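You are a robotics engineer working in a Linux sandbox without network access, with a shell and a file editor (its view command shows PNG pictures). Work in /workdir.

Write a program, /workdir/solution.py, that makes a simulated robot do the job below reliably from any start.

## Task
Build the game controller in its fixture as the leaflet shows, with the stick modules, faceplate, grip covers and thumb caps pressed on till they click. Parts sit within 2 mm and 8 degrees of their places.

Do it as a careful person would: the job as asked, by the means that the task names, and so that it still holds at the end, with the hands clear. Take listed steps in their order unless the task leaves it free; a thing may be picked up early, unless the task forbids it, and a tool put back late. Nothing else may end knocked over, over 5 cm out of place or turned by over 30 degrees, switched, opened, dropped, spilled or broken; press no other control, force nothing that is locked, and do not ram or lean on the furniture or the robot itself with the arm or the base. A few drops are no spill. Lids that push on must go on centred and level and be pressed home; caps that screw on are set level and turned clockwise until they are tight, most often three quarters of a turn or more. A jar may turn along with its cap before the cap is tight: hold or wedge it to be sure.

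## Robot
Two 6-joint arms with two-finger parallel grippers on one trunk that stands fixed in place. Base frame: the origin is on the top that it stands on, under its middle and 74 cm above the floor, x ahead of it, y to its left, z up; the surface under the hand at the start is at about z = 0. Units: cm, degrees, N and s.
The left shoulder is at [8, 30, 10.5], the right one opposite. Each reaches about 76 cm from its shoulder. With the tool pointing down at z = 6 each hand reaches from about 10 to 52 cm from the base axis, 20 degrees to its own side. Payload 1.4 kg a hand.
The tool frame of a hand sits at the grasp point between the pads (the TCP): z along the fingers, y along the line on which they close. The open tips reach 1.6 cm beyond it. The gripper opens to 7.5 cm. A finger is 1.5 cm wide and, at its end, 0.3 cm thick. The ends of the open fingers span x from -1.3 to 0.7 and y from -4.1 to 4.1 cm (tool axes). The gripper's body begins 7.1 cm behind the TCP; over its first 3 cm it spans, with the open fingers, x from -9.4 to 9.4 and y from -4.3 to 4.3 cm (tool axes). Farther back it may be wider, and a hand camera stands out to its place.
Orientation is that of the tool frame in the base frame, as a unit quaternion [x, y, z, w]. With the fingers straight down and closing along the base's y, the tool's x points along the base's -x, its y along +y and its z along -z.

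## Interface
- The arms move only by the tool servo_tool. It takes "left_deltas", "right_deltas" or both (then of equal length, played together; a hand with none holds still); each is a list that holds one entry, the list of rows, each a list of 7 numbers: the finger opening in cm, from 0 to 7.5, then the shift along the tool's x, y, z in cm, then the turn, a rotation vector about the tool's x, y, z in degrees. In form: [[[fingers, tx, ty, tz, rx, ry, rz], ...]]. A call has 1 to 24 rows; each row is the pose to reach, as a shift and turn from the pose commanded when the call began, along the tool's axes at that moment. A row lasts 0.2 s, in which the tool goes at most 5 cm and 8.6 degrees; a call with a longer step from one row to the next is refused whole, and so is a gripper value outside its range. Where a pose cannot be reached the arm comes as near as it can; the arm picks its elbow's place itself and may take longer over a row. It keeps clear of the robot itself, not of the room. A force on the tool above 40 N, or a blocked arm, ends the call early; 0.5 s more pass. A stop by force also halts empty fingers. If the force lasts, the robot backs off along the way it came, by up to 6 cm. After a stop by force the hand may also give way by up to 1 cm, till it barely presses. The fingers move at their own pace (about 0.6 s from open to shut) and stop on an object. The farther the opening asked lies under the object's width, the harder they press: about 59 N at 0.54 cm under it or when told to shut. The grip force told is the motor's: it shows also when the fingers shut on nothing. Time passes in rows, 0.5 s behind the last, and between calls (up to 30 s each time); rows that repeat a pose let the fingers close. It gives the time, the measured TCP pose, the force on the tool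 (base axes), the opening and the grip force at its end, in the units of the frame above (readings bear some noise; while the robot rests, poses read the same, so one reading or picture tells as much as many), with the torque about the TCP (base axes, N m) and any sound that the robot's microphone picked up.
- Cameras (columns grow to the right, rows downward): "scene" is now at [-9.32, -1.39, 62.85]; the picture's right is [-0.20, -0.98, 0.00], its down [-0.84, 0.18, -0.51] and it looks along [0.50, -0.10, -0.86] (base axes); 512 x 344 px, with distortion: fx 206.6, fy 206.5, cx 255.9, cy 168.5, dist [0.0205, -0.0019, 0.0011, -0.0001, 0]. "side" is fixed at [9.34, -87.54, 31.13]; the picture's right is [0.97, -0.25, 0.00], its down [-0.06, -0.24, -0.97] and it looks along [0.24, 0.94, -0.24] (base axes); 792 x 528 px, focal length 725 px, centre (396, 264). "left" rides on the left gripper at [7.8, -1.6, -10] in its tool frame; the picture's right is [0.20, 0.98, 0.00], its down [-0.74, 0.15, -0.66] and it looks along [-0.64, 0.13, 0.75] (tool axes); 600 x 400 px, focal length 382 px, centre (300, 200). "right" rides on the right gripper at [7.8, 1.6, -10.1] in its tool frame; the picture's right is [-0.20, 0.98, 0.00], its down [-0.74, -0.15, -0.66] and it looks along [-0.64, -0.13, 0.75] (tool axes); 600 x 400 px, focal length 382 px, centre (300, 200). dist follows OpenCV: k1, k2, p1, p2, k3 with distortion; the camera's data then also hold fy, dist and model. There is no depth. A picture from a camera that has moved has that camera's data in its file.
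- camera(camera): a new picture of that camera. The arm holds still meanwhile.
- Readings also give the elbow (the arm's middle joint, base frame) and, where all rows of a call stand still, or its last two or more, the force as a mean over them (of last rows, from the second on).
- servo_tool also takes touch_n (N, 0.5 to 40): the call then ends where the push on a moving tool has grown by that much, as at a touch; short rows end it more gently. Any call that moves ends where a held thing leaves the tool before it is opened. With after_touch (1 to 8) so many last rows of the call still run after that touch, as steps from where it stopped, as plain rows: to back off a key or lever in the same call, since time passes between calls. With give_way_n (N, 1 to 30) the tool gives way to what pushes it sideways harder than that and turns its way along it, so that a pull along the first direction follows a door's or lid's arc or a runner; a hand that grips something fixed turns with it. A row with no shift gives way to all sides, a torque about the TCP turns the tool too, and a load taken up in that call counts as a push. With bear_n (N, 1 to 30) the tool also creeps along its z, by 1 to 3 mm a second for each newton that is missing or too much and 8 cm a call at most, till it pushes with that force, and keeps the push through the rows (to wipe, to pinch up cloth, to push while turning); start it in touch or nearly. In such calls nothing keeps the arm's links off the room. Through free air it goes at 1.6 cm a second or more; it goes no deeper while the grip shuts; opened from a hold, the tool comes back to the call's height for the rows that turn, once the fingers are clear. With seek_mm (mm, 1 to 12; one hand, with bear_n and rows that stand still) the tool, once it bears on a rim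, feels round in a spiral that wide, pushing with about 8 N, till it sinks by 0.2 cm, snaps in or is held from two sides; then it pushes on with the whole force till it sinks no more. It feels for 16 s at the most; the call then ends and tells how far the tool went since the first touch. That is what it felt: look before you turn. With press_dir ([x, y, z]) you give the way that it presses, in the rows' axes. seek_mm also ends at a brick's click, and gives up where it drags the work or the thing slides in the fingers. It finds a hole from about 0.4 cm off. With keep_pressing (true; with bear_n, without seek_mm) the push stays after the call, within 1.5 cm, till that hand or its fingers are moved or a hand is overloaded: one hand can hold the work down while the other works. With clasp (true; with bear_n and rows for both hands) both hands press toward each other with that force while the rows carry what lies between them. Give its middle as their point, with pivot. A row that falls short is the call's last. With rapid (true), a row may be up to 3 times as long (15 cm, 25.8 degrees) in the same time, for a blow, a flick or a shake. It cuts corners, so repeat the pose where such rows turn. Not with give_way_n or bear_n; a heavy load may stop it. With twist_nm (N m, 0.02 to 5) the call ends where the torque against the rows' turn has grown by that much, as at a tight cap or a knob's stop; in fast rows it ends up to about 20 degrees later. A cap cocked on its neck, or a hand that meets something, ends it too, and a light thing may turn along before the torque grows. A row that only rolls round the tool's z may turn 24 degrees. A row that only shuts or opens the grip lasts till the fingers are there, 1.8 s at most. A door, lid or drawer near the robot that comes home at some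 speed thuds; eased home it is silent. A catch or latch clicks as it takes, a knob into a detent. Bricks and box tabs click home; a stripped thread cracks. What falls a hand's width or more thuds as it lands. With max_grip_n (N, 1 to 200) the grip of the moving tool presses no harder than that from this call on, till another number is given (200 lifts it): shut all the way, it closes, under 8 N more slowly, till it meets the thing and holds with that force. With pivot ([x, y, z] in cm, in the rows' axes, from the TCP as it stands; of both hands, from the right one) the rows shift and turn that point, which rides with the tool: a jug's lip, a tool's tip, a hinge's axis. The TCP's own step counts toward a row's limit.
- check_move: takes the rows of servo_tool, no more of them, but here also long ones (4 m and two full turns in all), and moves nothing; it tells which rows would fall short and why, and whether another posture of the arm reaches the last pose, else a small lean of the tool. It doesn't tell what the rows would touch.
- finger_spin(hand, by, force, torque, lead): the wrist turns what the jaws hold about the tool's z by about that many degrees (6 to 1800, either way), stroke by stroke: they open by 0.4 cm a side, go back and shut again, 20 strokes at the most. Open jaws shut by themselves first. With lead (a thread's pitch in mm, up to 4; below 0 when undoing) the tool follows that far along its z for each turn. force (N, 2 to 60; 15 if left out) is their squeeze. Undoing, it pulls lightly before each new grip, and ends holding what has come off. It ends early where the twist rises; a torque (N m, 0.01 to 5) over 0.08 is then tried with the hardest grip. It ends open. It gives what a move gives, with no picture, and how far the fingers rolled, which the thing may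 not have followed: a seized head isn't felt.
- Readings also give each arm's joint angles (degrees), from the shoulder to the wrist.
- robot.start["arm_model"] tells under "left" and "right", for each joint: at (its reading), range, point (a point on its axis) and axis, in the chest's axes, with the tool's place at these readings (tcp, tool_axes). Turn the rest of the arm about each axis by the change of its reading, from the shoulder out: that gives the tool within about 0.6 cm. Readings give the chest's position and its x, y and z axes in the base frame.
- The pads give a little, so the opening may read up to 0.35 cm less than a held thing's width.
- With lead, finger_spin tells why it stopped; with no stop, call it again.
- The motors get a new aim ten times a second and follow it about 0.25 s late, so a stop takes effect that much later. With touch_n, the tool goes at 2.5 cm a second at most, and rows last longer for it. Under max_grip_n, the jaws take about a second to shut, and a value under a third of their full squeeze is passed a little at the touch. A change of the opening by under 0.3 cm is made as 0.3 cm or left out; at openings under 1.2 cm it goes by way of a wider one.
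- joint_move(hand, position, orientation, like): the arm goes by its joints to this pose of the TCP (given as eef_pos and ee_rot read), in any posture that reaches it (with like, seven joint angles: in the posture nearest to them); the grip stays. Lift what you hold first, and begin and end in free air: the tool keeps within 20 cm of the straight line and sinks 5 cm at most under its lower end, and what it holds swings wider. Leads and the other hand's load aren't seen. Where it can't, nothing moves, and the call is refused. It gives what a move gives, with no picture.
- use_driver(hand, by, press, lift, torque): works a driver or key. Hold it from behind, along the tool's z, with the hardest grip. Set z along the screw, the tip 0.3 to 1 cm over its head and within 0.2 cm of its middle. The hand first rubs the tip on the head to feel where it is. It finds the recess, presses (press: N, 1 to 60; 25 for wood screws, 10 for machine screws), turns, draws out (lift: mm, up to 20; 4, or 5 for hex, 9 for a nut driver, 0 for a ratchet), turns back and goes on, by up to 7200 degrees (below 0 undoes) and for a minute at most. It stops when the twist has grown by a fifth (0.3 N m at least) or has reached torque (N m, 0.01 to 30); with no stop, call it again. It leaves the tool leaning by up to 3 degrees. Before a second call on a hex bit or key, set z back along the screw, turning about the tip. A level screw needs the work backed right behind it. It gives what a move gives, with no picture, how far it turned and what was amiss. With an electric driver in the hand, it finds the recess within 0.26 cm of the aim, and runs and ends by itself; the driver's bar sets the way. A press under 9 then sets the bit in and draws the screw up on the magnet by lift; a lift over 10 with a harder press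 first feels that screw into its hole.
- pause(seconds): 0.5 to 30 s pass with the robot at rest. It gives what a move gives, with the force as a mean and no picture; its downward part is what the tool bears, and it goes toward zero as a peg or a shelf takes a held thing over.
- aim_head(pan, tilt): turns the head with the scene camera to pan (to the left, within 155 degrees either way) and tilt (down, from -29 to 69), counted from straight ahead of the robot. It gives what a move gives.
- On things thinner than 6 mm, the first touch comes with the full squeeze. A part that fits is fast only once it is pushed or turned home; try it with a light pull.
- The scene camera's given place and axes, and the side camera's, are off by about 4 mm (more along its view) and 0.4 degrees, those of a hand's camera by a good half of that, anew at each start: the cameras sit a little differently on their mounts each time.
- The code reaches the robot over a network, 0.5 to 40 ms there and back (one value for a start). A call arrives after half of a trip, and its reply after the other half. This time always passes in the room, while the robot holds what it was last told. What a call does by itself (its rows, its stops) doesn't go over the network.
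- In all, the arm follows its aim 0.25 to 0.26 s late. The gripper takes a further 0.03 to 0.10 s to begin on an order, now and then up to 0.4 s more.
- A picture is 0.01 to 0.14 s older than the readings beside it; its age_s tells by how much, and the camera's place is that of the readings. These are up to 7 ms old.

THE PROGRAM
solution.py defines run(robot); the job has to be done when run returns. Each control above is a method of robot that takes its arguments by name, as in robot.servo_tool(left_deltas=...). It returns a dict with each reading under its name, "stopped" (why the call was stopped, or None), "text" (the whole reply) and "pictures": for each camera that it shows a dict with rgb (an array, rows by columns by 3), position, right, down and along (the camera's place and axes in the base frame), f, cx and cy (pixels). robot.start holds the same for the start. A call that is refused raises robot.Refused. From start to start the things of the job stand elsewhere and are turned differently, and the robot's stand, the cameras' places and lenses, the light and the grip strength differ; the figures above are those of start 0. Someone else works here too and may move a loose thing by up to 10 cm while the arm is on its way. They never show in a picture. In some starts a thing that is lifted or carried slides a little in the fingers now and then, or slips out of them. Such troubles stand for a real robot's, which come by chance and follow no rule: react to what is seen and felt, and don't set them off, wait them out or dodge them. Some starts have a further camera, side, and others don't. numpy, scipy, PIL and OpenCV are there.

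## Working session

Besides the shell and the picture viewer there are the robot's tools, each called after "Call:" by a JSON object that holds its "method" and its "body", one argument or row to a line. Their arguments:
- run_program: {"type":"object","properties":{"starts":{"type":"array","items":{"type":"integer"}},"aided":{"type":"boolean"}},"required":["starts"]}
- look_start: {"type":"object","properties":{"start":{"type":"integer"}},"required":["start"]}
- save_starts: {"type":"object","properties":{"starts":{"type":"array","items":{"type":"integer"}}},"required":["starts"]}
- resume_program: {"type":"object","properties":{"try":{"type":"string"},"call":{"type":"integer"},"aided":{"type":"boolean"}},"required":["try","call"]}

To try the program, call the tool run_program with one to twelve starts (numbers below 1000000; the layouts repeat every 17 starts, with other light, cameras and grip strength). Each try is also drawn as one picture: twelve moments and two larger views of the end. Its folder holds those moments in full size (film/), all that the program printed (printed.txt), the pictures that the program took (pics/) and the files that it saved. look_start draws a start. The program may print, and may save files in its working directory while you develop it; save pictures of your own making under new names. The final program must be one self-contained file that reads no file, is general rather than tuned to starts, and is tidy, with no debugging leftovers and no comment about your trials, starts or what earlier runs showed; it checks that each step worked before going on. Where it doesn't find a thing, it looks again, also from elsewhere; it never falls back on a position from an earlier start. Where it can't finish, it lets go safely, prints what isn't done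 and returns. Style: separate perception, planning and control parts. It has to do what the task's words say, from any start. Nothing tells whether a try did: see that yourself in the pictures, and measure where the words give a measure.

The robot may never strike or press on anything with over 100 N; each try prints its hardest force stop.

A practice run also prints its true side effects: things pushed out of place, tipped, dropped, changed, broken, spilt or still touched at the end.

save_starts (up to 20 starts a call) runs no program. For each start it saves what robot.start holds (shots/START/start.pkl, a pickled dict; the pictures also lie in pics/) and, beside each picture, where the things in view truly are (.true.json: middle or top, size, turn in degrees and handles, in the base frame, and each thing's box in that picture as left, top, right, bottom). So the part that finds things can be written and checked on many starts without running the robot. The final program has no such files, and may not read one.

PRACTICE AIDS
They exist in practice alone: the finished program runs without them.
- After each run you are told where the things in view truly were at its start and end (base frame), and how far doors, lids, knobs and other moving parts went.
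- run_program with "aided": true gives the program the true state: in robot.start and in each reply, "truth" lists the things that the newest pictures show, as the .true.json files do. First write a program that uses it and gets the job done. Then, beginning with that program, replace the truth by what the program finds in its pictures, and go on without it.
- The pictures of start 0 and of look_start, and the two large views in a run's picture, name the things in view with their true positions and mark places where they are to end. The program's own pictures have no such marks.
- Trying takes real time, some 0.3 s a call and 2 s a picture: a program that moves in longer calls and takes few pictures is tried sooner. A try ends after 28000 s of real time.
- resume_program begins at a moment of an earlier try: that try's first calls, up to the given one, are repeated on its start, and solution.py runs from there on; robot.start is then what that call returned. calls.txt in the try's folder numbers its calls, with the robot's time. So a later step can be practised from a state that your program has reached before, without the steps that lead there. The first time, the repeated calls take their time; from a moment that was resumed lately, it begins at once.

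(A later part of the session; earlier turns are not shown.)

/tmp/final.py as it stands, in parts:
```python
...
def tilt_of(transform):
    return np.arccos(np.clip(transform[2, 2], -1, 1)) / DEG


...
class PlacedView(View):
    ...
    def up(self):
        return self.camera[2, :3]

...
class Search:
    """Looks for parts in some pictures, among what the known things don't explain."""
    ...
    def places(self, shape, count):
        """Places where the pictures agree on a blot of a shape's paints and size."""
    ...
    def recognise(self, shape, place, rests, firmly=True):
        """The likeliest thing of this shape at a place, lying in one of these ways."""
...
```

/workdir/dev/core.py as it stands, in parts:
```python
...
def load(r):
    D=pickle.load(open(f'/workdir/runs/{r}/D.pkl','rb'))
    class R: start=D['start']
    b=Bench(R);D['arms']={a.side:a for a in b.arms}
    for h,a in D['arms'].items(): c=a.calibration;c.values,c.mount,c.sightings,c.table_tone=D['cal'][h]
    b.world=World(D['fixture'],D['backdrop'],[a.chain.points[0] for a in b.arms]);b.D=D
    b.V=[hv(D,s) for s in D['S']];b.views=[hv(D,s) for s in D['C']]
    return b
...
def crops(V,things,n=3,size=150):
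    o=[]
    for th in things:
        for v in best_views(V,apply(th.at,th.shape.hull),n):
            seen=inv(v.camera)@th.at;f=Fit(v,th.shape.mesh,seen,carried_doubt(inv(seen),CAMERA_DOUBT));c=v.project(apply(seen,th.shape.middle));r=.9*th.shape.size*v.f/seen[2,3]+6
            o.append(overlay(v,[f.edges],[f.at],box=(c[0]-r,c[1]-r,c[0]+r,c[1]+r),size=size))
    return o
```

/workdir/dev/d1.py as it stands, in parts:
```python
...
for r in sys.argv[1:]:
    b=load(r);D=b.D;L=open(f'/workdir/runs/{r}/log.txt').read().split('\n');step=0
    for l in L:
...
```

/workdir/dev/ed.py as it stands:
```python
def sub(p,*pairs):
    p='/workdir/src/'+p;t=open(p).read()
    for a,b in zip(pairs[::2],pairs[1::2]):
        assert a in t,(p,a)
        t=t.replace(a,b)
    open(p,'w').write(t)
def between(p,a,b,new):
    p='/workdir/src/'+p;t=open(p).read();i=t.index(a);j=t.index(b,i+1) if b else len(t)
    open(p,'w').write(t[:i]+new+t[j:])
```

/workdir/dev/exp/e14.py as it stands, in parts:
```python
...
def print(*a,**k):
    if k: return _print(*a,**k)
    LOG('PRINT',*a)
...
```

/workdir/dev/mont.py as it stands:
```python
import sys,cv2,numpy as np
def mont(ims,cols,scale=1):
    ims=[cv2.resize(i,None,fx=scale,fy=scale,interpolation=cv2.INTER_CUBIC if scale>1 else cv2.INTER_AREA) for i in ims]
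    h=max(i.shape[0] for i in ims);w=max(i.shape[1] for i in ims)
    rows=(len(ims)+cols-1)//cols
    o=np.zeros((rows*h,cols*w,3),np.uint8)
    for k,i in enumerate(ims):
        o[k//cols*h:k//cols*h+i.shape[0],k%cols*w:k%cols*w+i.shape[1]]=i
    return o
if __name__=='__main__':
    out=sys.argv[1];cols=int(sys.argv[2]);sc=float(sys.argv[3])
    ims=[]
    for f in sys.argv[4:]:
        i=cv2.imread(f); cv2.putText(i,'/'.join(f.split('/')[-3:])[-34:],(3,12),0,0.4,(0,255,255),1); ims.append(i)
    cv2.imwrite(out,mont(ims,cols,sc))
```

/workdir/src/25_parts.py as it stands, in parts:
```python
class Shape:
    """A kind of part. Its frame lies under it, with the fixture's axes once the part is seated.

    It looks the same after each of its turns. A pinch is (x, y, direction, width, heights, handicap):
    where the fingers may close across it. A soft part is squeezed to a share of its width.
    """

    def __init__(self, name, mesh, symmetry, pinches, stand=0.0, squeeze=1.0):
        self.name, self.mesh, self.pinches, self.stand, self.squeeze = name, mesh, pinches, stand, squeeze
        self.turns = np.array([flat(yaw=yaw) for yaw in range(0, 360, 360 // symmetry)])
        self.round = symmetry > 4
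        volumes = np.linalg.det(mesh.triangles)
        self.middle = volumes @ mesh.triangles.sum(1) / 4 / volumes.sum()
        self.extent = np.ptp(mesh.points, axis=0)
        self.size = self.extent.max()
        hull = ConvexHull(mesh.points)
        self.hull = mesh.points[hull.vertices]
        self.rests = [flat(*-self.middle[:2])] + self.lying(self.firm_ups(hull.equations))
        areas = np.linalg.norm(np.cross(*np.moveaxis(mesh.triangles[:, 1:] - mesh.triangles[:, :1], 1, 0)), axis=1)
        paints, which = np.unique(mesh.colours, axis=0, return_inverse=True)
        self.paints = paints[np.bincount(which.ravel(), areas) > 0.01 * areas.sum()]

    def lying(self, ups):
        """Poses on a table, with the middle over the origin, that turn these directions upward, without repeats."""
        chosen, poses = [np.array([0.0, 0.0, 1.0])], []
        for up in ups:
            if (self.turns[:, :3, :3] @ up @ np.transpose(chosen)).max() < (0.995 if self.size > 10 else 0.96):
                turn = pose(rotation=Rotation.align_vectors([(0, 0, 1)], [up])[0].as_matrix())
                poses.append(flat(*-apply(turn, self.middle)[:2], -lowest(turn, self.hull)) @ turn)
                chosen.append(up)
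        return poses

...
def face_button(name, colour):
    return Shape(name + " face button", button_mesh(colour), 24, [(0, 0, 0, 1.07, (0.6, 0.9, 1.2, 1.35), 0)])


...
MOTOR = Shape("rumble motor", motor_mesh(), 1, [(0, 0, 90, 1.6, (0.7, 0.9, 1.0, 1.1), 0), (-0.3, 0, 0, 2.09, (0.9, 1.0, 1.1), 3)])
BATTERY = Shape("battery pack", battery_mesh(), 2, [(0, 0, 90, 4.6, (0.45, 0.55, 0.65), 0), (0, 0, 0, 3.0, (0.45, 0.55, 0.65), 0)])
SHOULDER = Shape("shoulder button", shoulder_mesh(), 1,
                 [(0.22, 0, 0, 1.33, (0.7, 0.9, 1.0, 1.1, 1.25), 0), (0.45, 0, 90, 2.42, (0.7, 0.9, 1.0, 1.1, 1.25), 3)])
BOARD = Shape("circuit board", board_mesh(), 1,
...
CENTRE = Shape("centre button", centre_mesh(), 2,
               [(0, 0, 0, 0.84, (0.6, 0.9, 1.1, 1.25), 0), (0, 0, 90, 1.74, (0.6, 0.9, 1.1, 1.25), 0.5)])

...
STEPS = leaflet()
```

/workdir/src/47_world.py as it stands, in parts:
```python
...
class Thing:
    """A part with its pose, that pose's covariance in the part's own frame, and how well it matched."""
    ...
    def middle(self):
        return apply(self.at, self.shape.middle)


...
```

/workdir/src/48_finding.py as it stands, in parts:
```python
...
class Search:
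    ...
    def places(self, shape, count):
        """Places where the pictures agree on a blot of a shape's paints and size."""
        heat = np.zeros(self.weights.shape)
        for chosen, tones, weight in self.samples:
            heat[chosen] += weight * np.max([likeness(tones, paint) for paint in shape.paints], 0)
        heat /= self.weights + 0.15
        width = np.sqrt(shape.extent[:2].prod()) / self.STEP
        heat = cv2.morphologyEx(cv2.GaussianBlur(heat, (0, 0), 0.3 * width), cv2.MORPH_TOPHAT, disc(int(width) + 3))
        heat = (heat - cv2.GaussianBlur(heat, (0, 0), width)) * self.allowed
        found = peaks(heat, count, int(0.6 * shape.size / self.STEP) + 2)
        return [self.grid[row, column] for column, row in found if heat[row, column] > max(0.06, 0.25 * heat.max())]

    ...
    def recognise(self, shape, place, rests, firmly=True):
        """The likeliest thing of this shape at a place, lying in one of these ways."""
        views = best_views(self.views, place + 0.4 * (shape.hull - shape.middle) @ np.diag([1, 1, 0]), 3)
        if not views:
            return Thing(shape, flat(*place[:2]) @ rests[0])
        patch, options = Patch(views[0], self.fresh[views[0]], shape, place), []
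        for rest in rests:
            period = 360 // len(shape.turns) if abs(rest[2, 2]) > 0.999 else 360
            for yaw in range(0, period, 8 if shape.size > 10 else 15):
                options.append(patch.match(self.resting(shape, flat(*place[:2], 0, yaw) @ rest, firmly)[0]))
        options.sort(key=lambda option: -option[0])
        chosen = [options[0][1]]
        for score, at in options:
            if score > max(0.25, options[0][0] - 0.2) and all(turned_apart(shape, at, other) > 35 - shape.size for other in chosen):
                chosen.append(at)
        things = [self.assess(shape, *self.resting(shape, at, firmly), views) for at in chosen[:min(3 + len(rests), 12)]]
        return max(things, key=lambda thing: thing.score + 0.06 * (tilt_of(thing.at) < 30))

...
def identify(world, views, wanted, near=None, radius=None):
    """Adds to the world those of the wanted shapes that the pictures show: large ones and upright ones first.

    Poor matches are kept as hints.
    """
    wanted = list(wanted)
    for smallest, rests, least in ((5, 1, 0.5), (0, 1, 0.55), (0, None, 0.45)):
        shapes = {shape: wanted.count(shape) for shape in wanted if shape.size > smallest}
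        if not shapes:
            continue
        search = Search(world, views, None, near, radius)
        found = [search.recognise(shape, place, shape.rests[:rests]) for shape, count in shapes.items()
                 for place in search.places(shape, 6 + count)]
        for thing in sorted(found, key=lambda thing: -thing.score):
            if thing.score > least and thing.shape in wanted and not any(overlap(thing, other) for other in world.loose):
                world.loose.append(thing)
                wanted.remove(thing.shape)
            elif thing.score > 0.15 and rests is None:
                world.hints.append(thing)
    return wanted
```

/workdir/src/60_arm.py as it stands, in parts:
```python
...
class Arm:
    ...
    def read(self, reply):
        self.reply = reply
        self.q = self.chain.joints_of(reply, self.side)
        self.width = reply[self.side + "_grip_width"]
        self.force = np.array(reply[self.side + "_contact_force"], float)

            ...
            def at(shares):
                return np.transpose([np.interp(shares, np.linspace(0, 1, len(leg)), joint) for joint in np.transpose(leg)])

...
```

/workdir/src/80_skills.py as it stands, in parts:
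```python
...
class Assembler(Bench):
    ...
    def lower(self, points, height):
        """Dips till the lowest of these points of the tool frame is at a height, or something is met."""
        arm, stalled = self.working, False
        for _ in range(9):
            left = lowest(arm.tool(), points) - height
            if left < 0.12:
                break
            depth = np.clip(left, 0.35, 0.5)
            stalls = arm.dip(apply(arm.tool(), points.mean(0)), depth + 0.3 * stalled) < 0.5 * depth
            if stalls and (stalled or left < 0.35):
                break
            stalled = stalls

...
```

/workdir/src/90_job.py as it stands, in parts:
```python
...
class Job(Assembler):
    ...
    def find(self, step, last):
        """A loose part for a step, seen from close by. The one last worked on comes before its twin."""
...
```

View /workdir/dev/v/s.png

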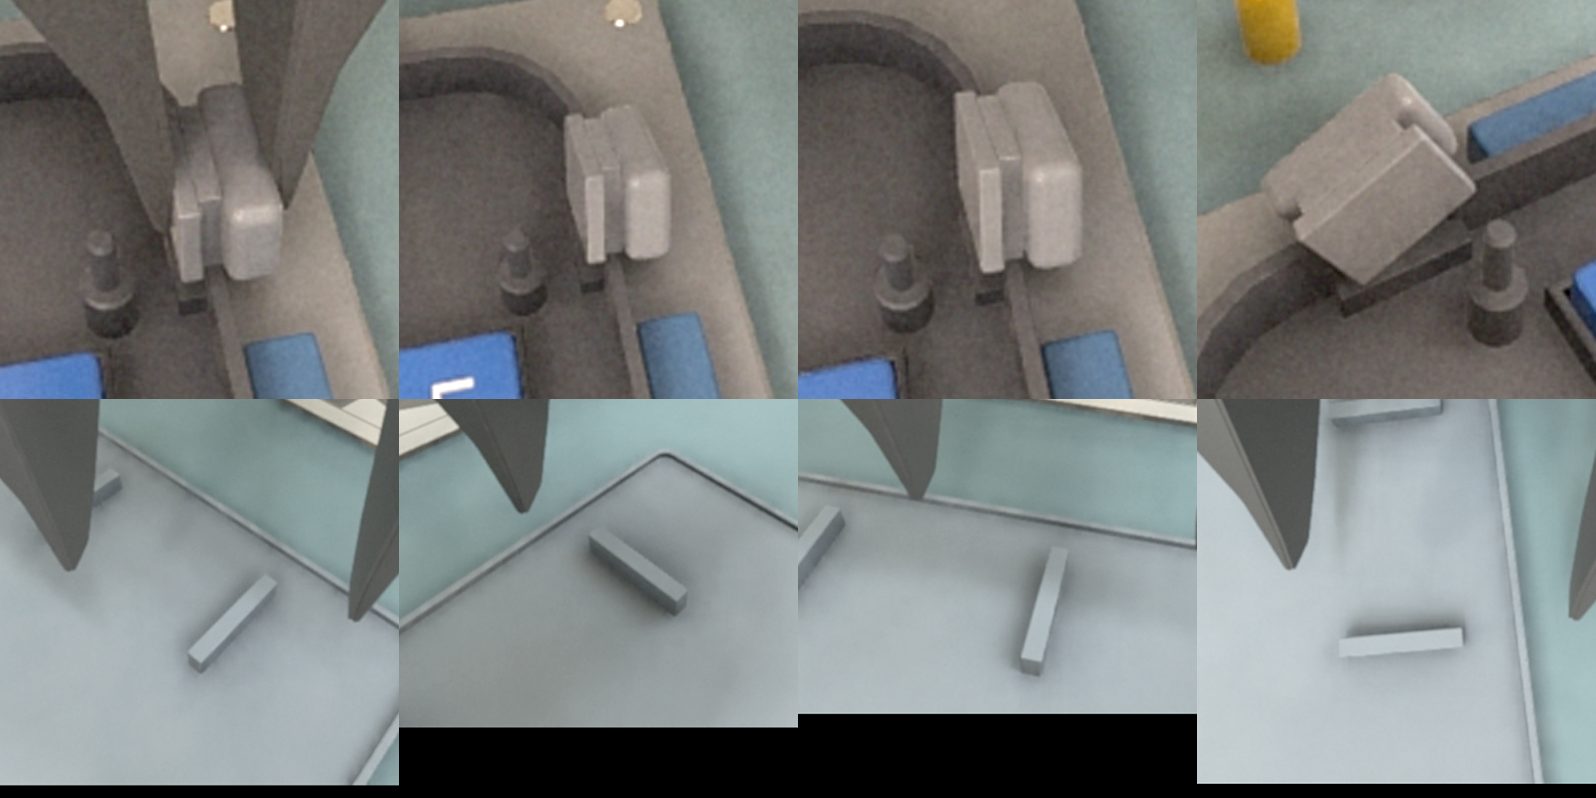

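```bash
cd /workdir/runs; for r in 024* 025* 026*; do echo -n "$r "; awk '/===== 3/,/===== 5/' $r/log.txt | grep "LOWERED\|CHECK" | head -4 | sed 's/^[0-9]* //; s/\] \[.*/]/' | tr '\n' ' ' | tr -s ' '; echo; done; sed -n '/^def fixture_mesh/,/^def motor/p' ../src/20_models.py; cat ../src/55_grasps.py
```

```text
024_start35 LOWERED [-0.02 0.02 0.11 -1.33 1.59 0.56] 0.71 CHECK 0.73 0.98 [-0.04 0.01 -0.05 -0.44 4.73 -0.2 ] LOWERED [-0.08 -0.05 0.19 -0.17 1.72 0.02] 0.71 CHECK 0.73 0.94 [ 0.01 -0.01 -0.05 0.03 2.74 0.22] 
024_start39 LOWERED [-0.01 -0.03 0.04 -0.17 2.3 -0.44] 0.71 CHECK 0.72 0.98 [ 0. -0. 0.01 0.08 3.23 -0.07] LOWERED [-0.04 -0.01 0.48 -0.09 1.53 -0.13] 0.71 CHECK 0.62 0.92 [ 0.01 0. -0.14 0.45 2.55 0. ] 
025_start36 LOWERED [-0.01 -0.04 0.13 -0.4 1.12 -0.69] 0.71 CHECK 0.76 0.82 [-0.01 -0.04 0.04 -0.64 3.51 -1.09] LOWERED [-0.01 0. 0.53 -0.19 0.77 -0.12] 0.71 CHECK 0.61 0.96 [-0.03 0. -0.04 0.46 4.57 -0.23] 
025_start42 LOWERED [-0.02 0.02 0.3 0.48 1.5 -0.06] 0.71 CHECK 0.66 0.97 [0.01 0. 0.04 0.37 3.11 0.3 ] LOWERED [-0.04 -0.02 -0.15 1.12 1.2 0.39] 0.71 CHECK 0.47 0.87 [ 0.01 -0. -0.05 -0.38 3.26 0.01] 
025_start52 LOWERED [ 0.01 -0.01 0.48 -0.78 0.49 -0.22] 0.71 CHECK 0.67 0.95 [-0. 0.01 0.05 -0.8 3.25 -0.4 ] LOWERED [-0.01 0. 0.13 -0.56 1.07 0.25] 0.71 CHECK 0.71 0.98 [-0.05 0. -0.06 0.43 5.11 -0.26] 
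025_start56 LOWERED [ 0. 0. 0.56 -0.8 0.96 0.58] 0.71 CHECK 0.64 0.94 [-0.02 0. -0.02 -0.78 4.75 -0.25] LOWERED [-0.06 -0.02 0.45 0.01 0.89 1.05] 0.71 CHECK 0.79 0.88 [ 0.01 -0. -0.06 0.66 2.92 0.23] 
026_start37 LOWERED [-0.07 0.02 0.46 -0.19 1.57 0.51] 0.71 CHECK 0.75 0.96 [-0.01 0. -0.05 -0.86 2.87 -0.06] LOWERED [-0.03 0.01 -0.03 0.84 1.43 0.18] 0.71 CHECK 0.8 0.78 [-0.03 -0. -0.04 0.4 5.19 -0.09] 
026_start38 LOWERED [-0. -0.04 0.26 0.45 1.23 0.1 ] 0.71 CHECK 0.59 0.82 [-0.03 -0.01 0.03 0.02 4.65 -0.27] LOWERED [-0.03 0.01 0.21 0.83 0.87 -0.52] 0.71 CHECK 0.82 0.95 [ 0.01 -0. -0.06 0.35 2.73 -0.41] 
026_start40 LOWERED [-0.01 -0.02 0.51 0.37 0.75 0.52] 0.71 CHECK 0.64 0.86 [-0.02 0. -0. -0.17 4.83 0.06] LOWERED [ 0.01 -0. 0. -1.67 0.69 1.06] 0.71 CHECK 0.68 0.95 [-0.05 -0. -0.05 0.63 4.7 -0.28] 
026_start41 LOWERED [-0.02 0. 0.32 0.21 1.67 0.02] 0.71 CHECK 0.75 0.93 [ 0.01 0. -0.06 0.09 3.01 0.64] LOWERED [-0.05 -0.03 -0.05 0.46 2.4 0.59] 0.71 CHECK 0.74 0.88 [-0.02 0. -0.1 0.2 3.44 0.12] 
026_start48 LOWERED [-0.01 -0.07 -0.06 1.21 1.08 -0.21] 0.71 CHECK 0.69 0.62 [-0.01 -0. 0.02 -0.17 4.29 0.69] LOWERED [-0.01 0.01 -0.07 -0.65 1.12 0.67] 0.71 CHECK 0.68 0.96 [-0.04 -0.01 -0.04 0.38 5.07 -0.32] 
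026_start51 LOWERED [-0.05 -0.03 0.55 -0.7 0.74 0.28] 0.71 CHECK 0.34 0.96 [-0.02 0.02 0.4 -0.18 1.93 0.67] CHECK 0.3 0.97 [-0.02 0.02 0.42 -0.14 0.92 0.34] CHECK 0.47 0.97 [ -0.06 -0.1 0.49 -12.84 5.2 8.98] 
def fixture_mesh():
    deck, floor, rim, blocks = 1.207, 1.547, 2.731, 2.106
    front, back, half, radius, wall = -0.945, 4.747, 7.776, 2.400, 0.244
    notch_in, notch_out, pin_x, pin_y, seat, grip_floor, lip = 3.153, 4.838, 3.146, 3.195, 2.451, 2.257, 0.254
    plate = prism(rect(-6.088, 6.763, *both(9.921)), 0, deck, TABLE, top_colour=STEEL)
    upper = plate.edges[:, :, 2].min(1) > 0.5
    plate.edges, plate.edge_normals = plate.edges[upper], plate.edge_normals[upper]
    outer, inner = (body_outline(front + d, back - d, half - d, radius - d, 0.098) for d in (0, wall))
    walls = np.vstack([[(back, notch_out)], outer, [(back, -notch_out), (back - wall, -notch_out)],
                       inner[::-1], [(back - wall, notch_out)]])
    grip, hollow = grip_outline(), lip + 0.177
    side = join(prism(rect(-0.727, 1.222, 7.958, 8.964), deck, blocks, BLOCK),
                prism(rect(4.100, back, 2.999, 4.993), floor, 2.019, SHELL),
                post(0.381, floor, seat, SHELL, pin_x, pin_y), post(0.171, seat, 3.585, SHELL, pin_x, pin_y),
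                prism(rect(-0.349, 0.040, 5.101, 6.089), floor, 2.538, SHELL),
                loft([(inset(grip, 0.351), deck), (grip, 1.653), (grip, rim)], SHELL, [inset(grip, hollow)]),
                frame(inset(grip, lip), hollow - lip, rim, 3.031, SHELL),
                prism(inset(grip, lip + 0.1), deck, grip_floor, (48, 50, 50)),
                frame(rect(-3.160, -1.441, 5.528, 7.455), 0.131, grip_floor, 2.691, SHELL),
                prism(rect(-1.12, -0.89, 4.55, 7.77), deck, rim, SHELL))
    return join(plate, both_sides(side), prism(walls, floor, rim, SHELL),
                prism(rect(-2.030, -1.022, *both(2.968)), deck, blocks, BLOCK),
                prism(rect(4.815, 5.813, *both(2.171)), deck, blocks, BLOCK),
                prism(rect(back - wall, back, *both(notch_in)), floor, rim, SHELL),
                loft([(inner, deck), (outer, floor)], SHELL, top_colour=(48, 50, 50)),
                frame(rect(-0.349, 3.031, *both(2.487)), 0.143, floor, 2.029, SHELL))


FIXTURE = fixture_mesh()


def battery_mesh():
    return pebble(*both(1.498), *both(2.299), 0, 0.950, 0.150, (60, 100, 171))


def motor_mesh():
# =====================================================================================
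# Planning, part 2: which arm takes a part, how, and where it puts it
# =====================================================================================

PAD_SPOT = np.array([0.02, 0.0, TIP - 0.25])
STEEPEST_LEAN = 53
LEANS = (*range(-180, 180, 10), -45, -35, 35, 45)


class Grasps:
    """Ways to pinch a shape: tool poses in the part's frame, each with a width and a cost."""

    def __init__(self, tools, widths, costs):
        self.tools, self.widths, self.costs = tools, widths, costs

    def __getitem__(self, chosen):
        return Grasps(self.tools[chosen], self.widths[chosen], self.costs[chosen])


@lru_cache(None)
def grasps_of(shape):
    """All the pinches of a shape, at any lean about the closing line, that keep the fingers off the rest of it."""
    body = np.concatenate([shape.mesh.edges[:, 0] * share + shape.mesh.edges[:, 1] * (1 - share) for share in (0, 0.3, 0.5, 0.7)])
    options = []
    for x, y, direction, width, heights, handicap in shape.pinches:
        flips = (0, 180) if len(shape.turns) == 1 else (0,)
        for height, flip, lean, offset in product(heights, flips, LEANS, (0, -0.3, 0.3)):
            turn = rot((0, 0, direction - 90 + flip)) @ rot((0, -lean, 0)) @ DOWN
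            tool = pose((x, y, height), turn) @ pose(-PAD_SPOT - (offset, 0, 0))
            along, across, deep = apply(inv(tool), body).T
            back, front, outer = (np.interp(deep, FINGER_SECTIONS[:, 0], FINGER_SECTIONS[:, k]) for k in (1, 2, 4))
            beside = np.abs(across) - width / 2
            struck = (beside > 0.15) & (beside < outer + 0.8) & (deep < TIP + 0.15) & (along > back - 0.15) & (along < front + 0.15)
            if not struck.any():
                options.append((tool, width, handicap + 2 * (height - heights[0]) + 3 * abs(offset)))
    return Grasps(*map(np.array, zip(*options)))


def handling_costs(arm, space, tools, openings, rise, gap):
    """How awkward it is to come down from a rise to each tool pose; infinite where it can't be done."""
    shape, tools = tools.shape[:-2], tools.reshape(-1, 4, 4)
    openings = np.broadcast_to(openings, shape).ravel()
    costs, gaps = np.full((2, len(tools)), np.inf)
    left = np.flatnonzero((tools[:, 2, 2] < -np.cos(STEEPEST_LEAN * DEG)) & (np.abs(tools[:, 2, 1]) < 0.5))
    for height in (rise, 0):
        q, reached = arm.calibration.joints(flat(z=height) @ tools[left], 5.0)
        left, q = left[reached], q[reached]
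        gaps[left] = np.minimum(gaps[left], space.gaps(q, flat(z=height) @ tools[left]))
        left, q = left[gaps[left] > -1], q[gaps[left] > -1]
    points = carried(tools[left], hand_points(0))
    points += tools[left, None, :3, 1] * openings[left, None, None] * np.repeat([0.5, -0.5], len(FINGER_POINTS))[:, None]
    room, wide_room = (space.over(layer, points) for layer in (space.close, space.near))
    pitch = np.arcsin(-tools[left, 2, 0]) / DEG
    slack = np.minimum(q - arm.chain.low, arm.chain.high - q).min(1)
    body_room = space.over(space.near, carried(tools[left], BODY_POINTS))
    awkward = (((pitch + 8) / 20) ** 2 + (tools[left, 2, 1] / 0.15) ** 2 + np.maximum(15 - slack, 0) / 5
               + np.maximum(0.3 - room, 0) * 4 + 0.5 * (wide_room < 0) + np.maximum(3 - body_room, 0) / 2
               + np.maximum(4.5 - gaps[left], 0))
    costs[left] = np.where(room > gap, awkward, np.inf)
    return costs.reshape(shape)


def pick_costs(arm, space, places, grasps):
    """Costs, by place and grasp, of taking a part there, and the openings with which to come down."""
    tools = places[:, None] @ grasps.tools
    wide = handling_costs(arm, space, tools, grasps.widths + 1.2, 3.0, 0.12)
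    narrow, blocked = np.full(wide.shape, np.inf), np.isinf(wide)
    widths = np.broadcast_to(grasps.widths, wide.shape)
    narrow[blocked] = handling_costs(arm, space, tools[blocked], widths[blocked] + 0.5, 3.0, 0.12) + 3
    return np.minimum(wide, narrow), widths + np.where(blocked, 0.5, 1.2)


def seat_costs(arm, space, seats, step, grasps):
    """Costs, by seat and grasp, of bringing a part into it, or at least into what guides it."""
    def down_to(height):
        return handling_costs(arm, space, (flat(z=height) @ seats)[:, None] @ grasps.tools, grasps.widths + 0.5, step.entry + 2.0, 0.08)

    if step.clicks or step.entry - 0.3 < step.release:
        return down_to(step.release)
    return np.minimum(down_to(step.release), down_to(step.entry - 0.3) + 2.0)


def free_spots(world, heights, shape, arms, count):
    """Flat, empty places on the table or a tray, as handy to both arms as there are."""
    for mesh, at in world.stands:
        raise_to(heights, mesh, at)
    coarse = heights.reshape(CELLS[0] // 5, 5, CELLS[1] // 5, 5).max((1, 3))
    room = disc(int((shape.size / 2 + 2.0) / COARSE))
    free = (cv2.dilate(coarse, room) - cv2.erode(coarse, room) < 0.05) & (coarse < TRAY_FLOOR + 0.05) & (GROUND[..., 0] > 15)
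    reach = np.max([np.abs(np.linalg.norm(GROUND[..., :2] - arm.chain.points[0, :2], axis=-1) - 30) for arm in arms], 0)
    found = peaks(np.where(free, -reach, -np.inf), count, 8)
    return [GROUND[row, column] + (0, 0, coarse[row, column]) for column, row in found if free[row, column]]


class Move:
    """An arm's grasp of a thing in its place, and the thing's next pose: in its seat, or else on a detour."""

    def __init__(self, cost, arm, place, grasp, opening, goal, detour):
        self.cost, self.arm, self.place, self.grasp, self.opening = cost, arm, place, grasp, opening
        self.goal, self.detour, self.tool = goal, detour, place @ grasp.tools


class Planner:
    """Finds the best next move of a thing toward a step's seat."""

    DETOUR = 4.0

    def __init__(self, world, spaces, thing, step, handicaps):
        self.world, self.spaces, self.thing, self.shape = world, spaces, thing, thing.shape
        self.grasps = grasps_of(self.shape)
        self.places = levelled(thing) @ self.shape.turns
        self.seats, self.handicaps = world.fixture @ step.seat @ self.shape.turns, handicaps
        self.picks = {arm: pick_costs(arm, space, self.places, self.grasps) for arm, space in spaces.items()}
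        self.seatings = {arm: seat_costs(arm, space, self.seats, step, self.grasps) * 1.5 + self.grasps.costs
                         for arm, space in spaces.items()}

    def move_with(self, arm, onward, goals, detour):
        """The best move of an arm, given the costs after the pick by goal and grasp."""
        costs, openings = self.picks[arm]
        total = costs + onward.min(0) + self.handicaps(arm, self.grasps)
        turn, grasp = np.unravel_index(total.argmin(), total.shape)
        goal = goals[onward[:, grasp].argmin()]
        return Move(total.min(), arm, self.places[turn], self.grasps[grasp], openings[turn, grasp], goal, detour)

    def handiest_arm(self):
        """The arm that will most likely take the thing."""
        def awkwardness(arm):
            direct = self.move_with(arm, self.seatings[arm], self.seats, False).cost
            reach = np.linalg.norm(self.thing.middle - arm.chain.points[0])
            return min(direct, self.picks[arm][0].min() + 2 * self.DETOUR, 100 + abs(reach - 35))

        return min(self.spaces, key=awkwardness)

    def rule_out(self, move):
        """Drops the picks that turn an arm's hand about as this move does."""
        tools = self.places[:, None] @ self.grasps.tools
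        self.picks[move.arm][0][np.einsum("...ij,ij->...", tools[..., :3, :3], move.tool[:3, :3]) > 2.94] = np.inf

    def best(self):
        moves = [self.move_with(arm, onward, self.seats, False) for arm, onward in self.seatings.items()]
        if min(move.cost for move in moves) > 2 * self.DETOUR + 2:
            moves += self.detours()
        move = min(moves, key=lambda move: move.cost)
        return move if np.isfinite(move.cost) else None

    def detours(self):
        """Moves that put the thing down in a better place, upright if that can be done, else more upright."""
        spots = free_spots(self.world, self.world.heights(self.thing), self.shape, self.spaces, 5)
        places = np.array([flat(*spot, yaw) @ self.shape.rests[0] for spot in spots for yaw in range(0, 360, 30)]).reshape(-1, 4, 4)
        after = np.full(len(places), np.inf)
        for arm, seating in self.seatings.items():
            fit = np.isfinite(seating).any(0)
            costs = pick_costs(arm, self.spaces[arm], places, self.grasps[fit])[0] + seating[:, fit].min(0)
            after = np.minimum(after, costs.min(1, initial=np.inf))
        if self.shape.round:
            after = np.repeat(after.reshape(-1, 12).min(1), 12)
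        if np.isinf(after).all():
            return []
        for lean in range(0, max(int(tilt_of(self.thing.at)) - 35, 1), 10):
            leans = [pose(rotation=rot(lean * np.array(axis))) for axis in ((1, 0, 0), (-1, 0, 0), (0, 1, 0), (0, -1, 0))[:4 if lean else 1]]
            leaning = np.concatenate([places @ flat(z=-lowest(turn, self.shape.hull)) @ turn for turn in leans])
            moves = []
            for arm, space in self.spaces.items():
                able = np.isfinite(self.picks[arm][0]).any(0)
                costs = np.full((len(leaning), len(able)), np.inf)
                costs[:, able] = handling_costs(arm, space, leaning[:, None] @ self.grasps.tools[able], self.grasps.widths[able] + 1.2, 3.0, 0.12)
                costs = 0.5 * costs + np.tile(after, len(leans))[:, None] + self.grasps.costs + self.DETOUR + lean / 3
                moves.append(self.move_with(arm, costs, leaning, True))
            if any(np.isfinite(move.cost) for move in moves):
                return moves
        return []


def plan_push(spaces, point):
    """The arm and tool pose with which shut fingers best push a point down, and where they touch in the tool frame."""
    turns = attitudes(range(0, 360, 15), range(-30, 41, 10))
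    touches = np.array([(np.clip(-3 * turn[2, 0], -0.5, 0.5), 0, TIP) for turn in turns])
    tools = np.array([pose(point - turn @ touch, turn) for turn, touch in zip(turns, touches)])
    costs = {arm: handling_costs(arm, space, flat(z=0.4) @ tools, 0.0, 2.5, 0.1) + 8 * tools[:, 2, 0] ** 2 for arm, space in spaces.items()}
    arm = min(costs, key=lambda arm: costs[arm].min())
    best = costs[arm].argmin()
    return (arm, tools[best], touches[best]) if np.isfinite(costs[arm][best]) else None


def levelled(thing):
    """A thing's pose; a round one is spun about its own axis till its y is level."""
    if not thing.shape.round or tilt_of(thing.at) < 3:
        return thing.at
    return thing.at @ flat(yaw=np.arctan2(thing.at[2, 1], thing.at[2, 0]) / DEG)
```

```bash
cd /workdir/dev; cat > t0.py <<'EOF'
from core import *
import re
for r in sorted(os.listdir('/workdir/runs')):
    if r[:3] not in('025','026'): continue
    L=open(f'/workdir/runs/{r}/log.txt').read();L=L[L.index('===== 3'):];L=L[:L.find('===== 5')]
    D=pickle.load(open(f'/workdir/runs/{r}/D.pkl','rb'))
    for m in list(re.finditer(r'(\d+) LOWERED \[(.*?)\]',L))[:2]:
        c=int(m[1]);h=float(m[2].split()[2])
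        if h<.4: continue
        S=[s for s in D['sends'] if c-12<s['call']<c and s['kind']=='dip' and s['n']==2]
        print(r,h,[(round(s['aims'][-1][1]-s['q0'][1],2),round(s['q1'][1]-s['q0'][1],2),round(s['tau'][1],1)) for s in S])
EOF
python3 t0.py
```

```text
025_start36 0.53 [(2.08, 0.95, -0.3), (1.79, 0.11, -0.9)]
025_start52 0.48 [(1.93, 0.6, -0.3), (1.81, 0.25, -0.0)]
025_start56 0.56 [(1.94, 0.56, 0.0), (1.88, 0.19, -0.6)]
025_start56 0.45 [(2.07, 1.17, -0.1), (1.77, 0.11, -1.1)]
026_start37 0.46 [(2.02, 1.12, -0.3), (1.74, 0.11, -1.3)]
026_start40 0.51 [(1.86, 0.41, -0.1), (1.86, 0.51, -0.9), (1.81, 0.08, -0.8)]
026_start51 0.55 [(2.48, 0.66, -0.7), (2.48, 0.2, -1.3), (2.48, 0.12, -1.5)]
026_start51 1.43 [(4.17, 0.34, -3.1), (4.17, 0.31, -3.3)]
```

```bash
cd /workdir/dev; cat > t0.py <<'EOF'
from core import *
b=load('026_start48');D=b.D;w=b.world;w.trays=D['trays']
S=pickle.load(open('/workdir/runs/026_start48/state0.pkl','rb'))
sh={s.shape.name:s.shape for s in STEPS}
print([(n,at[:3,3].round(1).tolist()) for n,at,d in S['loose'] if n.startswith(('centre','circuit','direction'))])
w.loose=[Thing(sh[n],at,d) for n,at,d in S['loose'] if not n.startswith('centre')]
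s=Search(w,b.V);T=[s.recognise(CENTRE,p,CENTRE.rests[:1]) for p in s.places(CENTRE,7)]
print([(t.middle.round(1).tolist(),round(t.score,2)) for t in T])
t=s.recognise(CENTRE,np.array([26.2,-29.6,1.2]),CENTRE.rests[:1]);print(t.middle,t.score)
o=crops(b.V,T[:3]+[t],3,200);cv2.imwrite('v/s.png',mont(o,6) if 0 else np.hstack([i[:199,:199] for i in o[:8]]));cv2.imwrite('v/s.png',np.vstack([np.hstack([i[:199,:199] for i in (o+o)[k:k+6]]) for k in (0,6)]))
EOF
python3 t0.py; sed -n '/^def centre_mesh/,/^def /p' ../src/20_models.py; cat ../src/45_eyes.py | sed -n 1,110p
```

```text
[('circuit board', [40.9, 17.5, 1.4]), ('direction pad', [21.5, -31.0, 0.3]), ('centre button', [33.0, 20.3, 0.4])]
[([41.8, -24.6, 1.2], 0.23), ([37.5, -29.6, 1.2], 0.33), ([30.8, -29.9, 1.2], 0.25), ([33.5, -25.9, 1.2], 0.26), ([29.5, -31.9, 1.2], 0.29), ([33.0, 20.3, 1.2], 0.47), ([25.6, -29.3, 1.2], 0.77)]
[ 25.599 -29.274   1.194] 0.773291518459387
def centre_mesh():
    return prism(rect(*both(0.421), *both(0.868)), 0, 1.560, (70, 80, 80))


def cap_mesh(colour):
# =====================================================================================
# Perception, part 3: what the cameras tell about the hand and the fixture
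# =====================================================================================

CAMERA_DOUBT = spread(0.08, 0.08, 0.08, 0.15, 0.15, 0.15)
BODY_ROW = 350
TRAY_TINT = (0.12, 0.015)
BARE_TABLE, BARE_TRAY = 1, 2


def disc(radius):
    return cv2.getStructuringElement(cv2.MORPH_ELLIPSE, (2 * radius + 1,) * 2)


def grown(mask, pixels):
    return cv2.dilate(mask.astype(np.uint8), disc(pixels)) > 0


def tones_of(rgb):
    """Logarithmic brightness, redness and blueness."""
    light = np.log(np.asarray(rgb, np.float32) + 4)
    return np.stack([light.mean(-1), light[..., 0] - light[..., 1], light[..., 2] - light[..., 1]], -1)


class PlacedView(View):
    """A picture whose camera has a known pose, and sees the bare table in a known tone."""

    camera = table_tone = None

    @property
    def up(self):
        return self.camera[2, :3]

    def sample(self, image, points):
        """An image's values at points of the world, and whether the picture shows these."""
        local = apply(inv(self.camera), points)
        pixels = np.rint(self.project(local)).astype(int)
        x, y = np.clip(pixels[..., 0], 0, self.width - 1), np.clip(pixels[..., 1], 0, self.height - 1)
        return image[y, x], (local[..., 2] > 2) & (x == pixels[..., 0]) & (y == pixels[..., 1]) & ~self.hidden[y, x]

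    def point_at(self, pixels, height):
        """Where the rays through these pixels come down to a height."""
        rays = self.rays(pixels) @ self.camera[:3, :3].T
        return self.camera[:3, 3] + rays * ((height - self.camera[2, 3]) / np.minimum(rays[..., 2], -1e-3))[..., None]

    @cached_property
    def tones(self):
        """Each pixel's tones, relative to the table's."""
        tones = tones_of(cv2.GaussianBlur(self.smooth, (0, 0), 0.7)) - self.table_tone
        plain = (surfaces_of(tones) > 0) & ~self.hidden
        if plain.sum() > 3000:
            tones[..., 0] -= np.median(tones[plain, 0])
        total, weight = (cv2.GaussianBlur(layer[::8, ::8], (0, 0), 4) for layer in (tones[..., 0] * plain, plain.astype(np.float32)))
        tones[..., 0] -= 0.7 * cv2.resize(total / (weight + 0.05), (self.width, self.height))
        return tones

    @cached_property
    def surfaces(self):
        return surfaces_of(self.tones)

    @cached_property
    def busy(self):
        """Pixels that are neither table nor tray. Grey parts look like a tray, but lie close between edges."""
        light = np.ascontiguousarray(self.tones[..., 0])
        slope = np.hypot(cv2.Sobel(light, -1, 1, 0), cv2.Sobel(light, -1, 0, 1)) / 8
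        marked = (self.surfaces == 0) | (slope > max(0.02, 4 * np.median(slope)))
        between = cv2.morphologyEx(marked.astype(np.uint8), cv2.MORPH_CLOSE, disc(int(0.35 * self.f / self.camera[2, 3])))
        return (between > 0) & (self.surfaces != BARE_TABLE)

    def quality(self, points):
        """How steeply and closely the camera looks at points, from 0 to 1."""
        return looks_from(self.camera[:3, 3] - points)


def looks_from(offsets):
    distance = np.linalg.norm(offsets, axis=-1)
    return np.clip((offsets[..., 2] / distance - 0.35) / 0.3, 0, 1) * np.clip((55 - distance) / 18, 0, 1)


def surfaces_of(tones):
    """Labels of the pixels that look like bare table or bare tray."""
    table, tray = (np.hypot(tones[..., 1] - red, tones[..., 2] - blue) for red, blue in ((0, 0), TRAY_TINT))
    lit = (tones[..., 0] > -1.25) & (tones[..., 0] < 0.55)
    return np.select([lit & (table < 0.06), lit & (tray < 0.045)], [BARE_TABLE, BARE_TRAY]).astype(np.uint8)


def measure_table_tone(views, fixture):
    """The tone in which a camera sees the table: that of the least red surface round the fixture."""
    x, y = np.mgrid[-20:20:0.5, -20:20:0.5]
    around = apply(fixture, np.dstack([x, y, 0 * x])[(np.abs(x) > 8) | (np.abs(y) > 11.5)])
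    samples = [view.sample(cv2.GaussianBlur(view.smooth, (0, 0), 1), around) for view in views]
    tones = tones_of(np.concatenate([colours[shown] for colours, shown in samples]))
    return np.median(tones[np.abs(tones[:, 1] - np.percentile(tones[:, 1], 20)) < 0.05], 0)


class HeadView(PlacedView):
    """The head camera's picture without its distortion."""

    def __init__(self, picture):
        f, cx, cy = picture["f"], picture["cx"] - 0.5, picture["cy"] - 0.5
        lens, ideal = (np.array([[f, 0, cx], [0, fy, cy], [0, 0, 1]]) for fy in (picture.get("fy", f), f))
        bend = np.array(picture.get("dist", np.zeros(5)), float)
        super().__init__({**picture, "rgb": cv2.undistort(np.ascontiguousarray(picture["rgb"], np.uint8), lens, bend, None, ideal)})
        self.camera, self.hidden = camera_pose(picture), self.rgb.max(2) == 0


class HandView(PlacedView):
    """A hand camera's picture, with the arm's state and the fingers masked out."""

    def __init__(self, picture, calibration, q, strain, width):
```

View /workdir/dev/v/s.png

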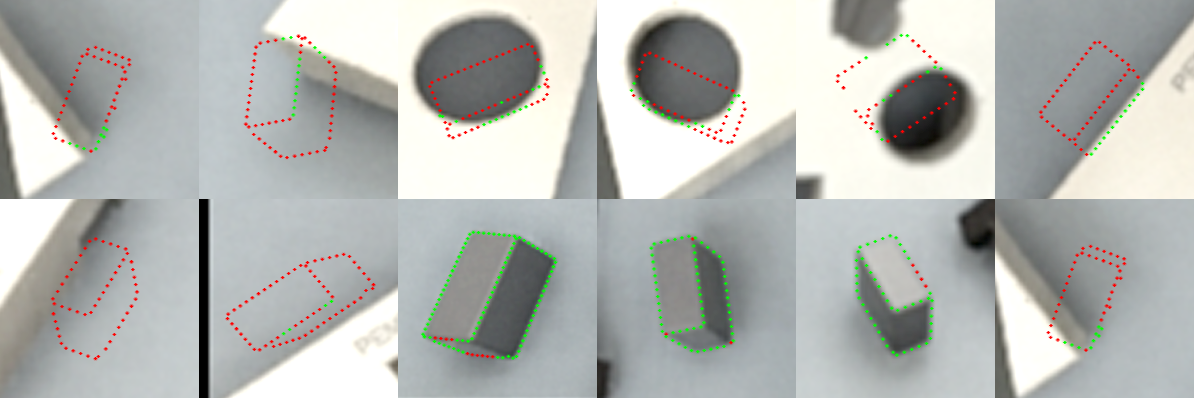

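```bash
cd /workdir/dev; cat svall.sh; cat $(grep -o "[a-z0-9]*\.py" svall.sh | head -1); ls /workdir/shots | tr '\n' ' '; for r in ../runs/*; do [ -f $r/D.pkl ] && echo -n "$(basename $r) "; done; df -h /workdir | tail -1
```

```text
R=($(cat surveys.txt)); n=$(( ${#R[@]} / 2 )); python3 sv.py ${R[@]:0:n} > v/a.txt & python3 sv.py ${R[@]:n} > v/b.txt; wait; cat v/a.txt v/b.txt | cut -c1-260
from core import *
for r in sys.argv[1:]:
    b=load(r);t=time.time();b.world.trays=find_trays(b.V);miss=identify(b.world,b.V,[s.shape for s in STEPS])
    n=int(r.split('start')[1])%17;tr=json.load(open(f'/workdir/shots/{n}/pics/000_scene.true.json'))['things'];o=[]
    for th in b.world.loose:
        d=[np.hypot(*(np.array(x['centre'][:2])-th.middle[:2])) for x in tr];x=tr[np.argmin(d)];sh=th.shape
        ok=min(d)<1.6 and x['name'].split()[-1]==sh.name.split()[-1] and (sh.name.split()[0] in x['name'])
        dy=wrap(yaw_of(th.at)-90-x['yaw'],360/len(sh.turns))
        good=ok and (abs(dy)<8 or sh.round) and abs(tilt_of(th.at)-x['tilt'])<8
        listed=any(y['name'].split()[-1]==sh.name.split()[-1] and sh.name.split()[0] in y['name'] for y in tr)
        nm=''.join(w[:2] for w in sh.name.split()[:2])
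        if good or not listed and tilt_of(th.at)<5: o+=[f'{nm}{th.score:.2f}']*int(th.score<.7)
        else: o.append(f'[{sh.name[:9]} {th.score:.2f} ({th.middle[0]:.0f},{th.middle[1]:.0f})'+(f' dyaw{dy:.0f} tilt{tilt_of(th.at):.0f}' if ok else '')+']')
    print(r,len(b.world.trays),f'{time.time()-t:.0f}s',' '.join(o),'MISSING',[s.name for s in miss],[(h.shape.name[:8],round(h.score,2),h.middle[:2].round()) for h in getattr(b.world,'hints',[]) if h.shape in miss])
0 1 10 11 12 13 14 15 16 2 3 4 5 6 7 8 9 015_start0 015_start17 015_start34 016_start25 016_start32 017_start19 018_start32 019_start20 019_start23 020_start20 021_start20 022_start20 022_start21 024_start35 024_start39 025_start36 025_start42 025_start52 025_start56 026_start37 026_start38 026_start40 026_start41 026_start48 026_start51 /dev/vda        252G   11G   71G  13% /
```

```bash
cd /workdir/dev; cat > t0.py <<'EOF'
from core import *
for sh in dict.fromkeys(s.shape for s in STEPS): print(sh.name,[round(tilt_of(r)) for r in sh.rests],round(sh.middle[2]-sh.extent[2]/2,3),len(sh.tumbles))
EOF
python3 t0.py; sed -n '/^def button_mesh/,/^def pad/p' ../src/20_models.py; sed -n '/^def cap_mesh/,$p' ../src/20_models.py; grep -h inspect ../runs/02[456]*/log.txt | awk '$3>0.45 && $NF>15 {print $3,$NF}' | tr '\n' ';'
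```

```text
rumble motor [0, 180, 90, 90, 90, 46, 46, 62, 62, 90] 0.021 71
battery pack [0, 180, 90] 0.0 36
shoulder button [0, 90, 90, 180, 90, 90] -0.001 71
circuit board [0, 179] -0.176 31
orange stick module [0, 110, 97, 126, 99, 108, 117, 133, 117, 117, 180] -0.454 71
purple stick module [0, 110, 97, 126, 99, 108, 117, 133, 117, 117, 180] -0.454 71
left grip cover [0, 180, 90, 90, 90, 90, 90] -0.038 71
right grip cover [0, 180, 90, 90, 90, 90, 90] -0.038 71
faceplate [0, 180] 0.465 31
yellow face button [0, 90, 180] -0.006 8
green face button [0, 90, 180] -0.006 8
blue face button [0, 90, 180] -0.006 8
red face button [0, 90, 180] -0.006 8
centre button [0, 90, 180, 90] 0.0 36
direction pad [0, 180, 61, 68] 0.347 18
orange thumb cap [0, 180, 73] 0.272 8
purple thumb cap [0, 180, 73] 0.272 8
def button_mesh(colour):
    radius = 0.535
    return lathe([(radius, 0), (radius, 1.493), (0.490, 1.653)], colour, count=24)


def pad_mesh():
def cap_mesh(colour):
    stem, under = 0.445, 1.099
    head = [(0.671, under), (0.840, 1.283), (0.855, 1.326), (0.885, 1.692)]
    return join(lathe([(stem, 0), (stem, under)], colour), lathe(head, colour, count=24))


def tray_meshes():
    corners = rect(*both(10.526), *both(9.293))[[2, 3, 0, 1]]
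    outline = np.vstack([arc(*corner, 0.635, 90 * k, 90 * k + 90, 4) for k, corner in enumerate(corners)])
    rim = frame(outline, 0.249, 0, 0.695, (100, 114, 116))
    return join(prism(inset(outline, 0.25), 0, TRAY_FLOOR, (114, 130, 132)), rim), rim


TRAY, TRAY_RIM = tray_meshes()
0.61 179.0;0.68 179.8;0.64 89.8;0.54 50.1;0.47 90.0;0.55 95.1;0.51 74.9;0.79 24.3;
```

```bash
cd /workdir/dev; grep -B1 -A3 "inspect 0.61.*179.0" ../runs/02[456]*/log.txt | cut -c1-150; cat > /tmp/e.py <<'EOF'
from ed import *
sub('25_parts.py','''    where the fingers may close across it. A soft part is squeezed to a share of its width.
''','''    where the fingers may close across it. A soft part is squeezed to a share of its width. A plain
    part looks the same upside down, and is taken to stand upright.
''',
'stand=0.0, squeeze=1.0):','stand=0.0, squeeze=1.0, plain=False):',
'''        self.round = symmetry > 4
''','''        self.round, self.plain = symmetry > 4, plain
''',
'''        for up in ups:
            if (self.turns''','''        for up in (up for up in ups if up[2] > -0.1 or not self.plain):
            if (self.turns''',
'(0, 0, 0, 3.0, (0.45, 0.55, 0.65), 0)])','(0, 0, 0, 3.0, (0.45, 0.55, 0.65), 0)], plain=True)',
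'(0.45, 0, 90, 2.42, (0.7, 0.9, 1.0, 1.1, 1.25), 3)])','(0.45, 0, 90, 2.42, (0.7, 0.9, 1.0, 1.1, 1.25), 3)], plain=True)',
'(0, 0, 90, 1.74, (0.6, 0.9, 1.1, 1.25), 0.5)])','(0, 0, 90, 1.74, (0.6, 0.9, 1.1, 1.25), 0.5)], plain=True)',
'(0.6, 0.9, 1.2, 1.35), 0)])','(0.6, 0.9, 1.2, 1.35), 0)], plain=True)')
sub('48_finding.py','thing.score + 0.06 * (tilt_of(thing.at) < 30))','thing.score + 0.06 * (tilt_of(thing.at) < 30) - 0.12 * (tilt_of(thing.at) > 150))',
'((5, 1, 0.5), (0, 1, 0.55), (0, None, 0.45))','((5, 1, 0.5), (0, 1, 0.62), (0, 1, 0.52), (0, None, 0.45))',
'search.places(shape, 6 + count)]','search.places(shape, count + (6 if least > 0.6 or smallest else 14))]',
'max(0.06, 0.25 * heat.max())','max(0.04, 0.15 * heat.max())')
sub('80_skills.py','stalled or left < 0.35','stalled or left < 0.22')
EOF
PYTHONPATH=. python3 /tmp/e.py; echo 015_start0 016_start25 016_start32 017_start19 019_start20 019_start23 022_start21 024_start35 024_start39 025_start36 025_start42 025_start52 025_start56 026_start37 026_start38 026_start40 026_start41 026_start48 026_start51 > surveys.txt; time bash svall.sh
```

```text
../runs/025_start42/log.txt-1234 CHECK 0.81 0.26 [ 0.01 -0.01  0.06 -0.81  0.18  0.04]
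../runs/025_start42/log.txt:1240 inspect 0.61 [ 0.01 -0.07  0.37] 179.0
../runs/025_start42/log.txt-1240 CHECK 0.72 0.89 [ 0.03  0.01 -0.02  1.49  0.06  0.48]
../runs/025_start42/log.txt-1240 CHECK 0.87 0.91 [ 0.   -0.01  0.05 -0.02 -0.18  0.15]
../runs/025_start42/log.txt-1240 ===== 17 orange thumb cap
025_start36 2 22s cebu0.69 rumo0.69 dipa0.63 rumo0.62 orst0.57 [shoulder  0.48 (25,2)] MISSING ['purple thumb cap'] []
025_start42 2 21s orst0.67 rumo0.66 cebu0.55 MISSING [] []
025_start52 2 32s shbu0.70 rumo0.64 shbu0.62 orst0.60 pust0.55 MISSING ['rumble motor', 'direction pad'] [('directio', 0.4, array([ 2., 40.])), ('rumble m', 0.39, array([ 55., -18.])), ('directio', 0.38, array([ 2., 40.])), ('rumble m', 0.35, array([ 46., -57.
025_start56 2 27s shbu0.68 rumo0.66 MISSING ['shoulder button'] [('shoulder', 0.43, array([ 18., -34.])), ('shoulder', 0.37, array([ 39., -39.])), ('shoulder', 0.36, array([29., 44.])), ('shoulder', 0.35, array([ 55., -27.])), ('shoulder', 0.34, array([ 55., -
026_start37 2 19s [purple th 0.81 (38,10)] rumo0.62 MISSING [] []
026_start38 2 19s rumo0.70 rumo0.69 orst0.68 dipa0.64 MISSING [] []
026_start40 2 20s orst0.69 rumo0.69 rumo0.68 shbu0.61 MISSING [] []
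026_start41 2 19s rumo0.65 orst0.64 pust0.62 MISSING [] []
026_start48 2 26s orst0.68 shbu0.65 rumo0.56 dipa0.65 MISSING [] []
026_start51 2 19s [shoulder  0.58 (40,29) dyaw5 tilt0] MISSING [] []Traceback (most recent call last):
  File "/workdir/dev/sv.py", line 3, in <module>
    b=load(r);t=time.time();b.world.trays=find_trays(b.V);miss=identify(b.world,b.V,[s.shape for s in STEPS])
  File "/workdir/dev/core.py", line 35, in load
    for h,a in D['arms'].items(): c=a.calibration;c.values,c.mount,c.sightings,c.table_tone=D['cal'][h]
                                                  ^^^^^^^^^^^^^^^^^^^^^^^^^^^^^^^^^^^^^^^^^
ValueError: not enough values to unpack (expected 4, got 3)

real	3m47.567s
user	3m43.934s
sys	0m1.190s
```

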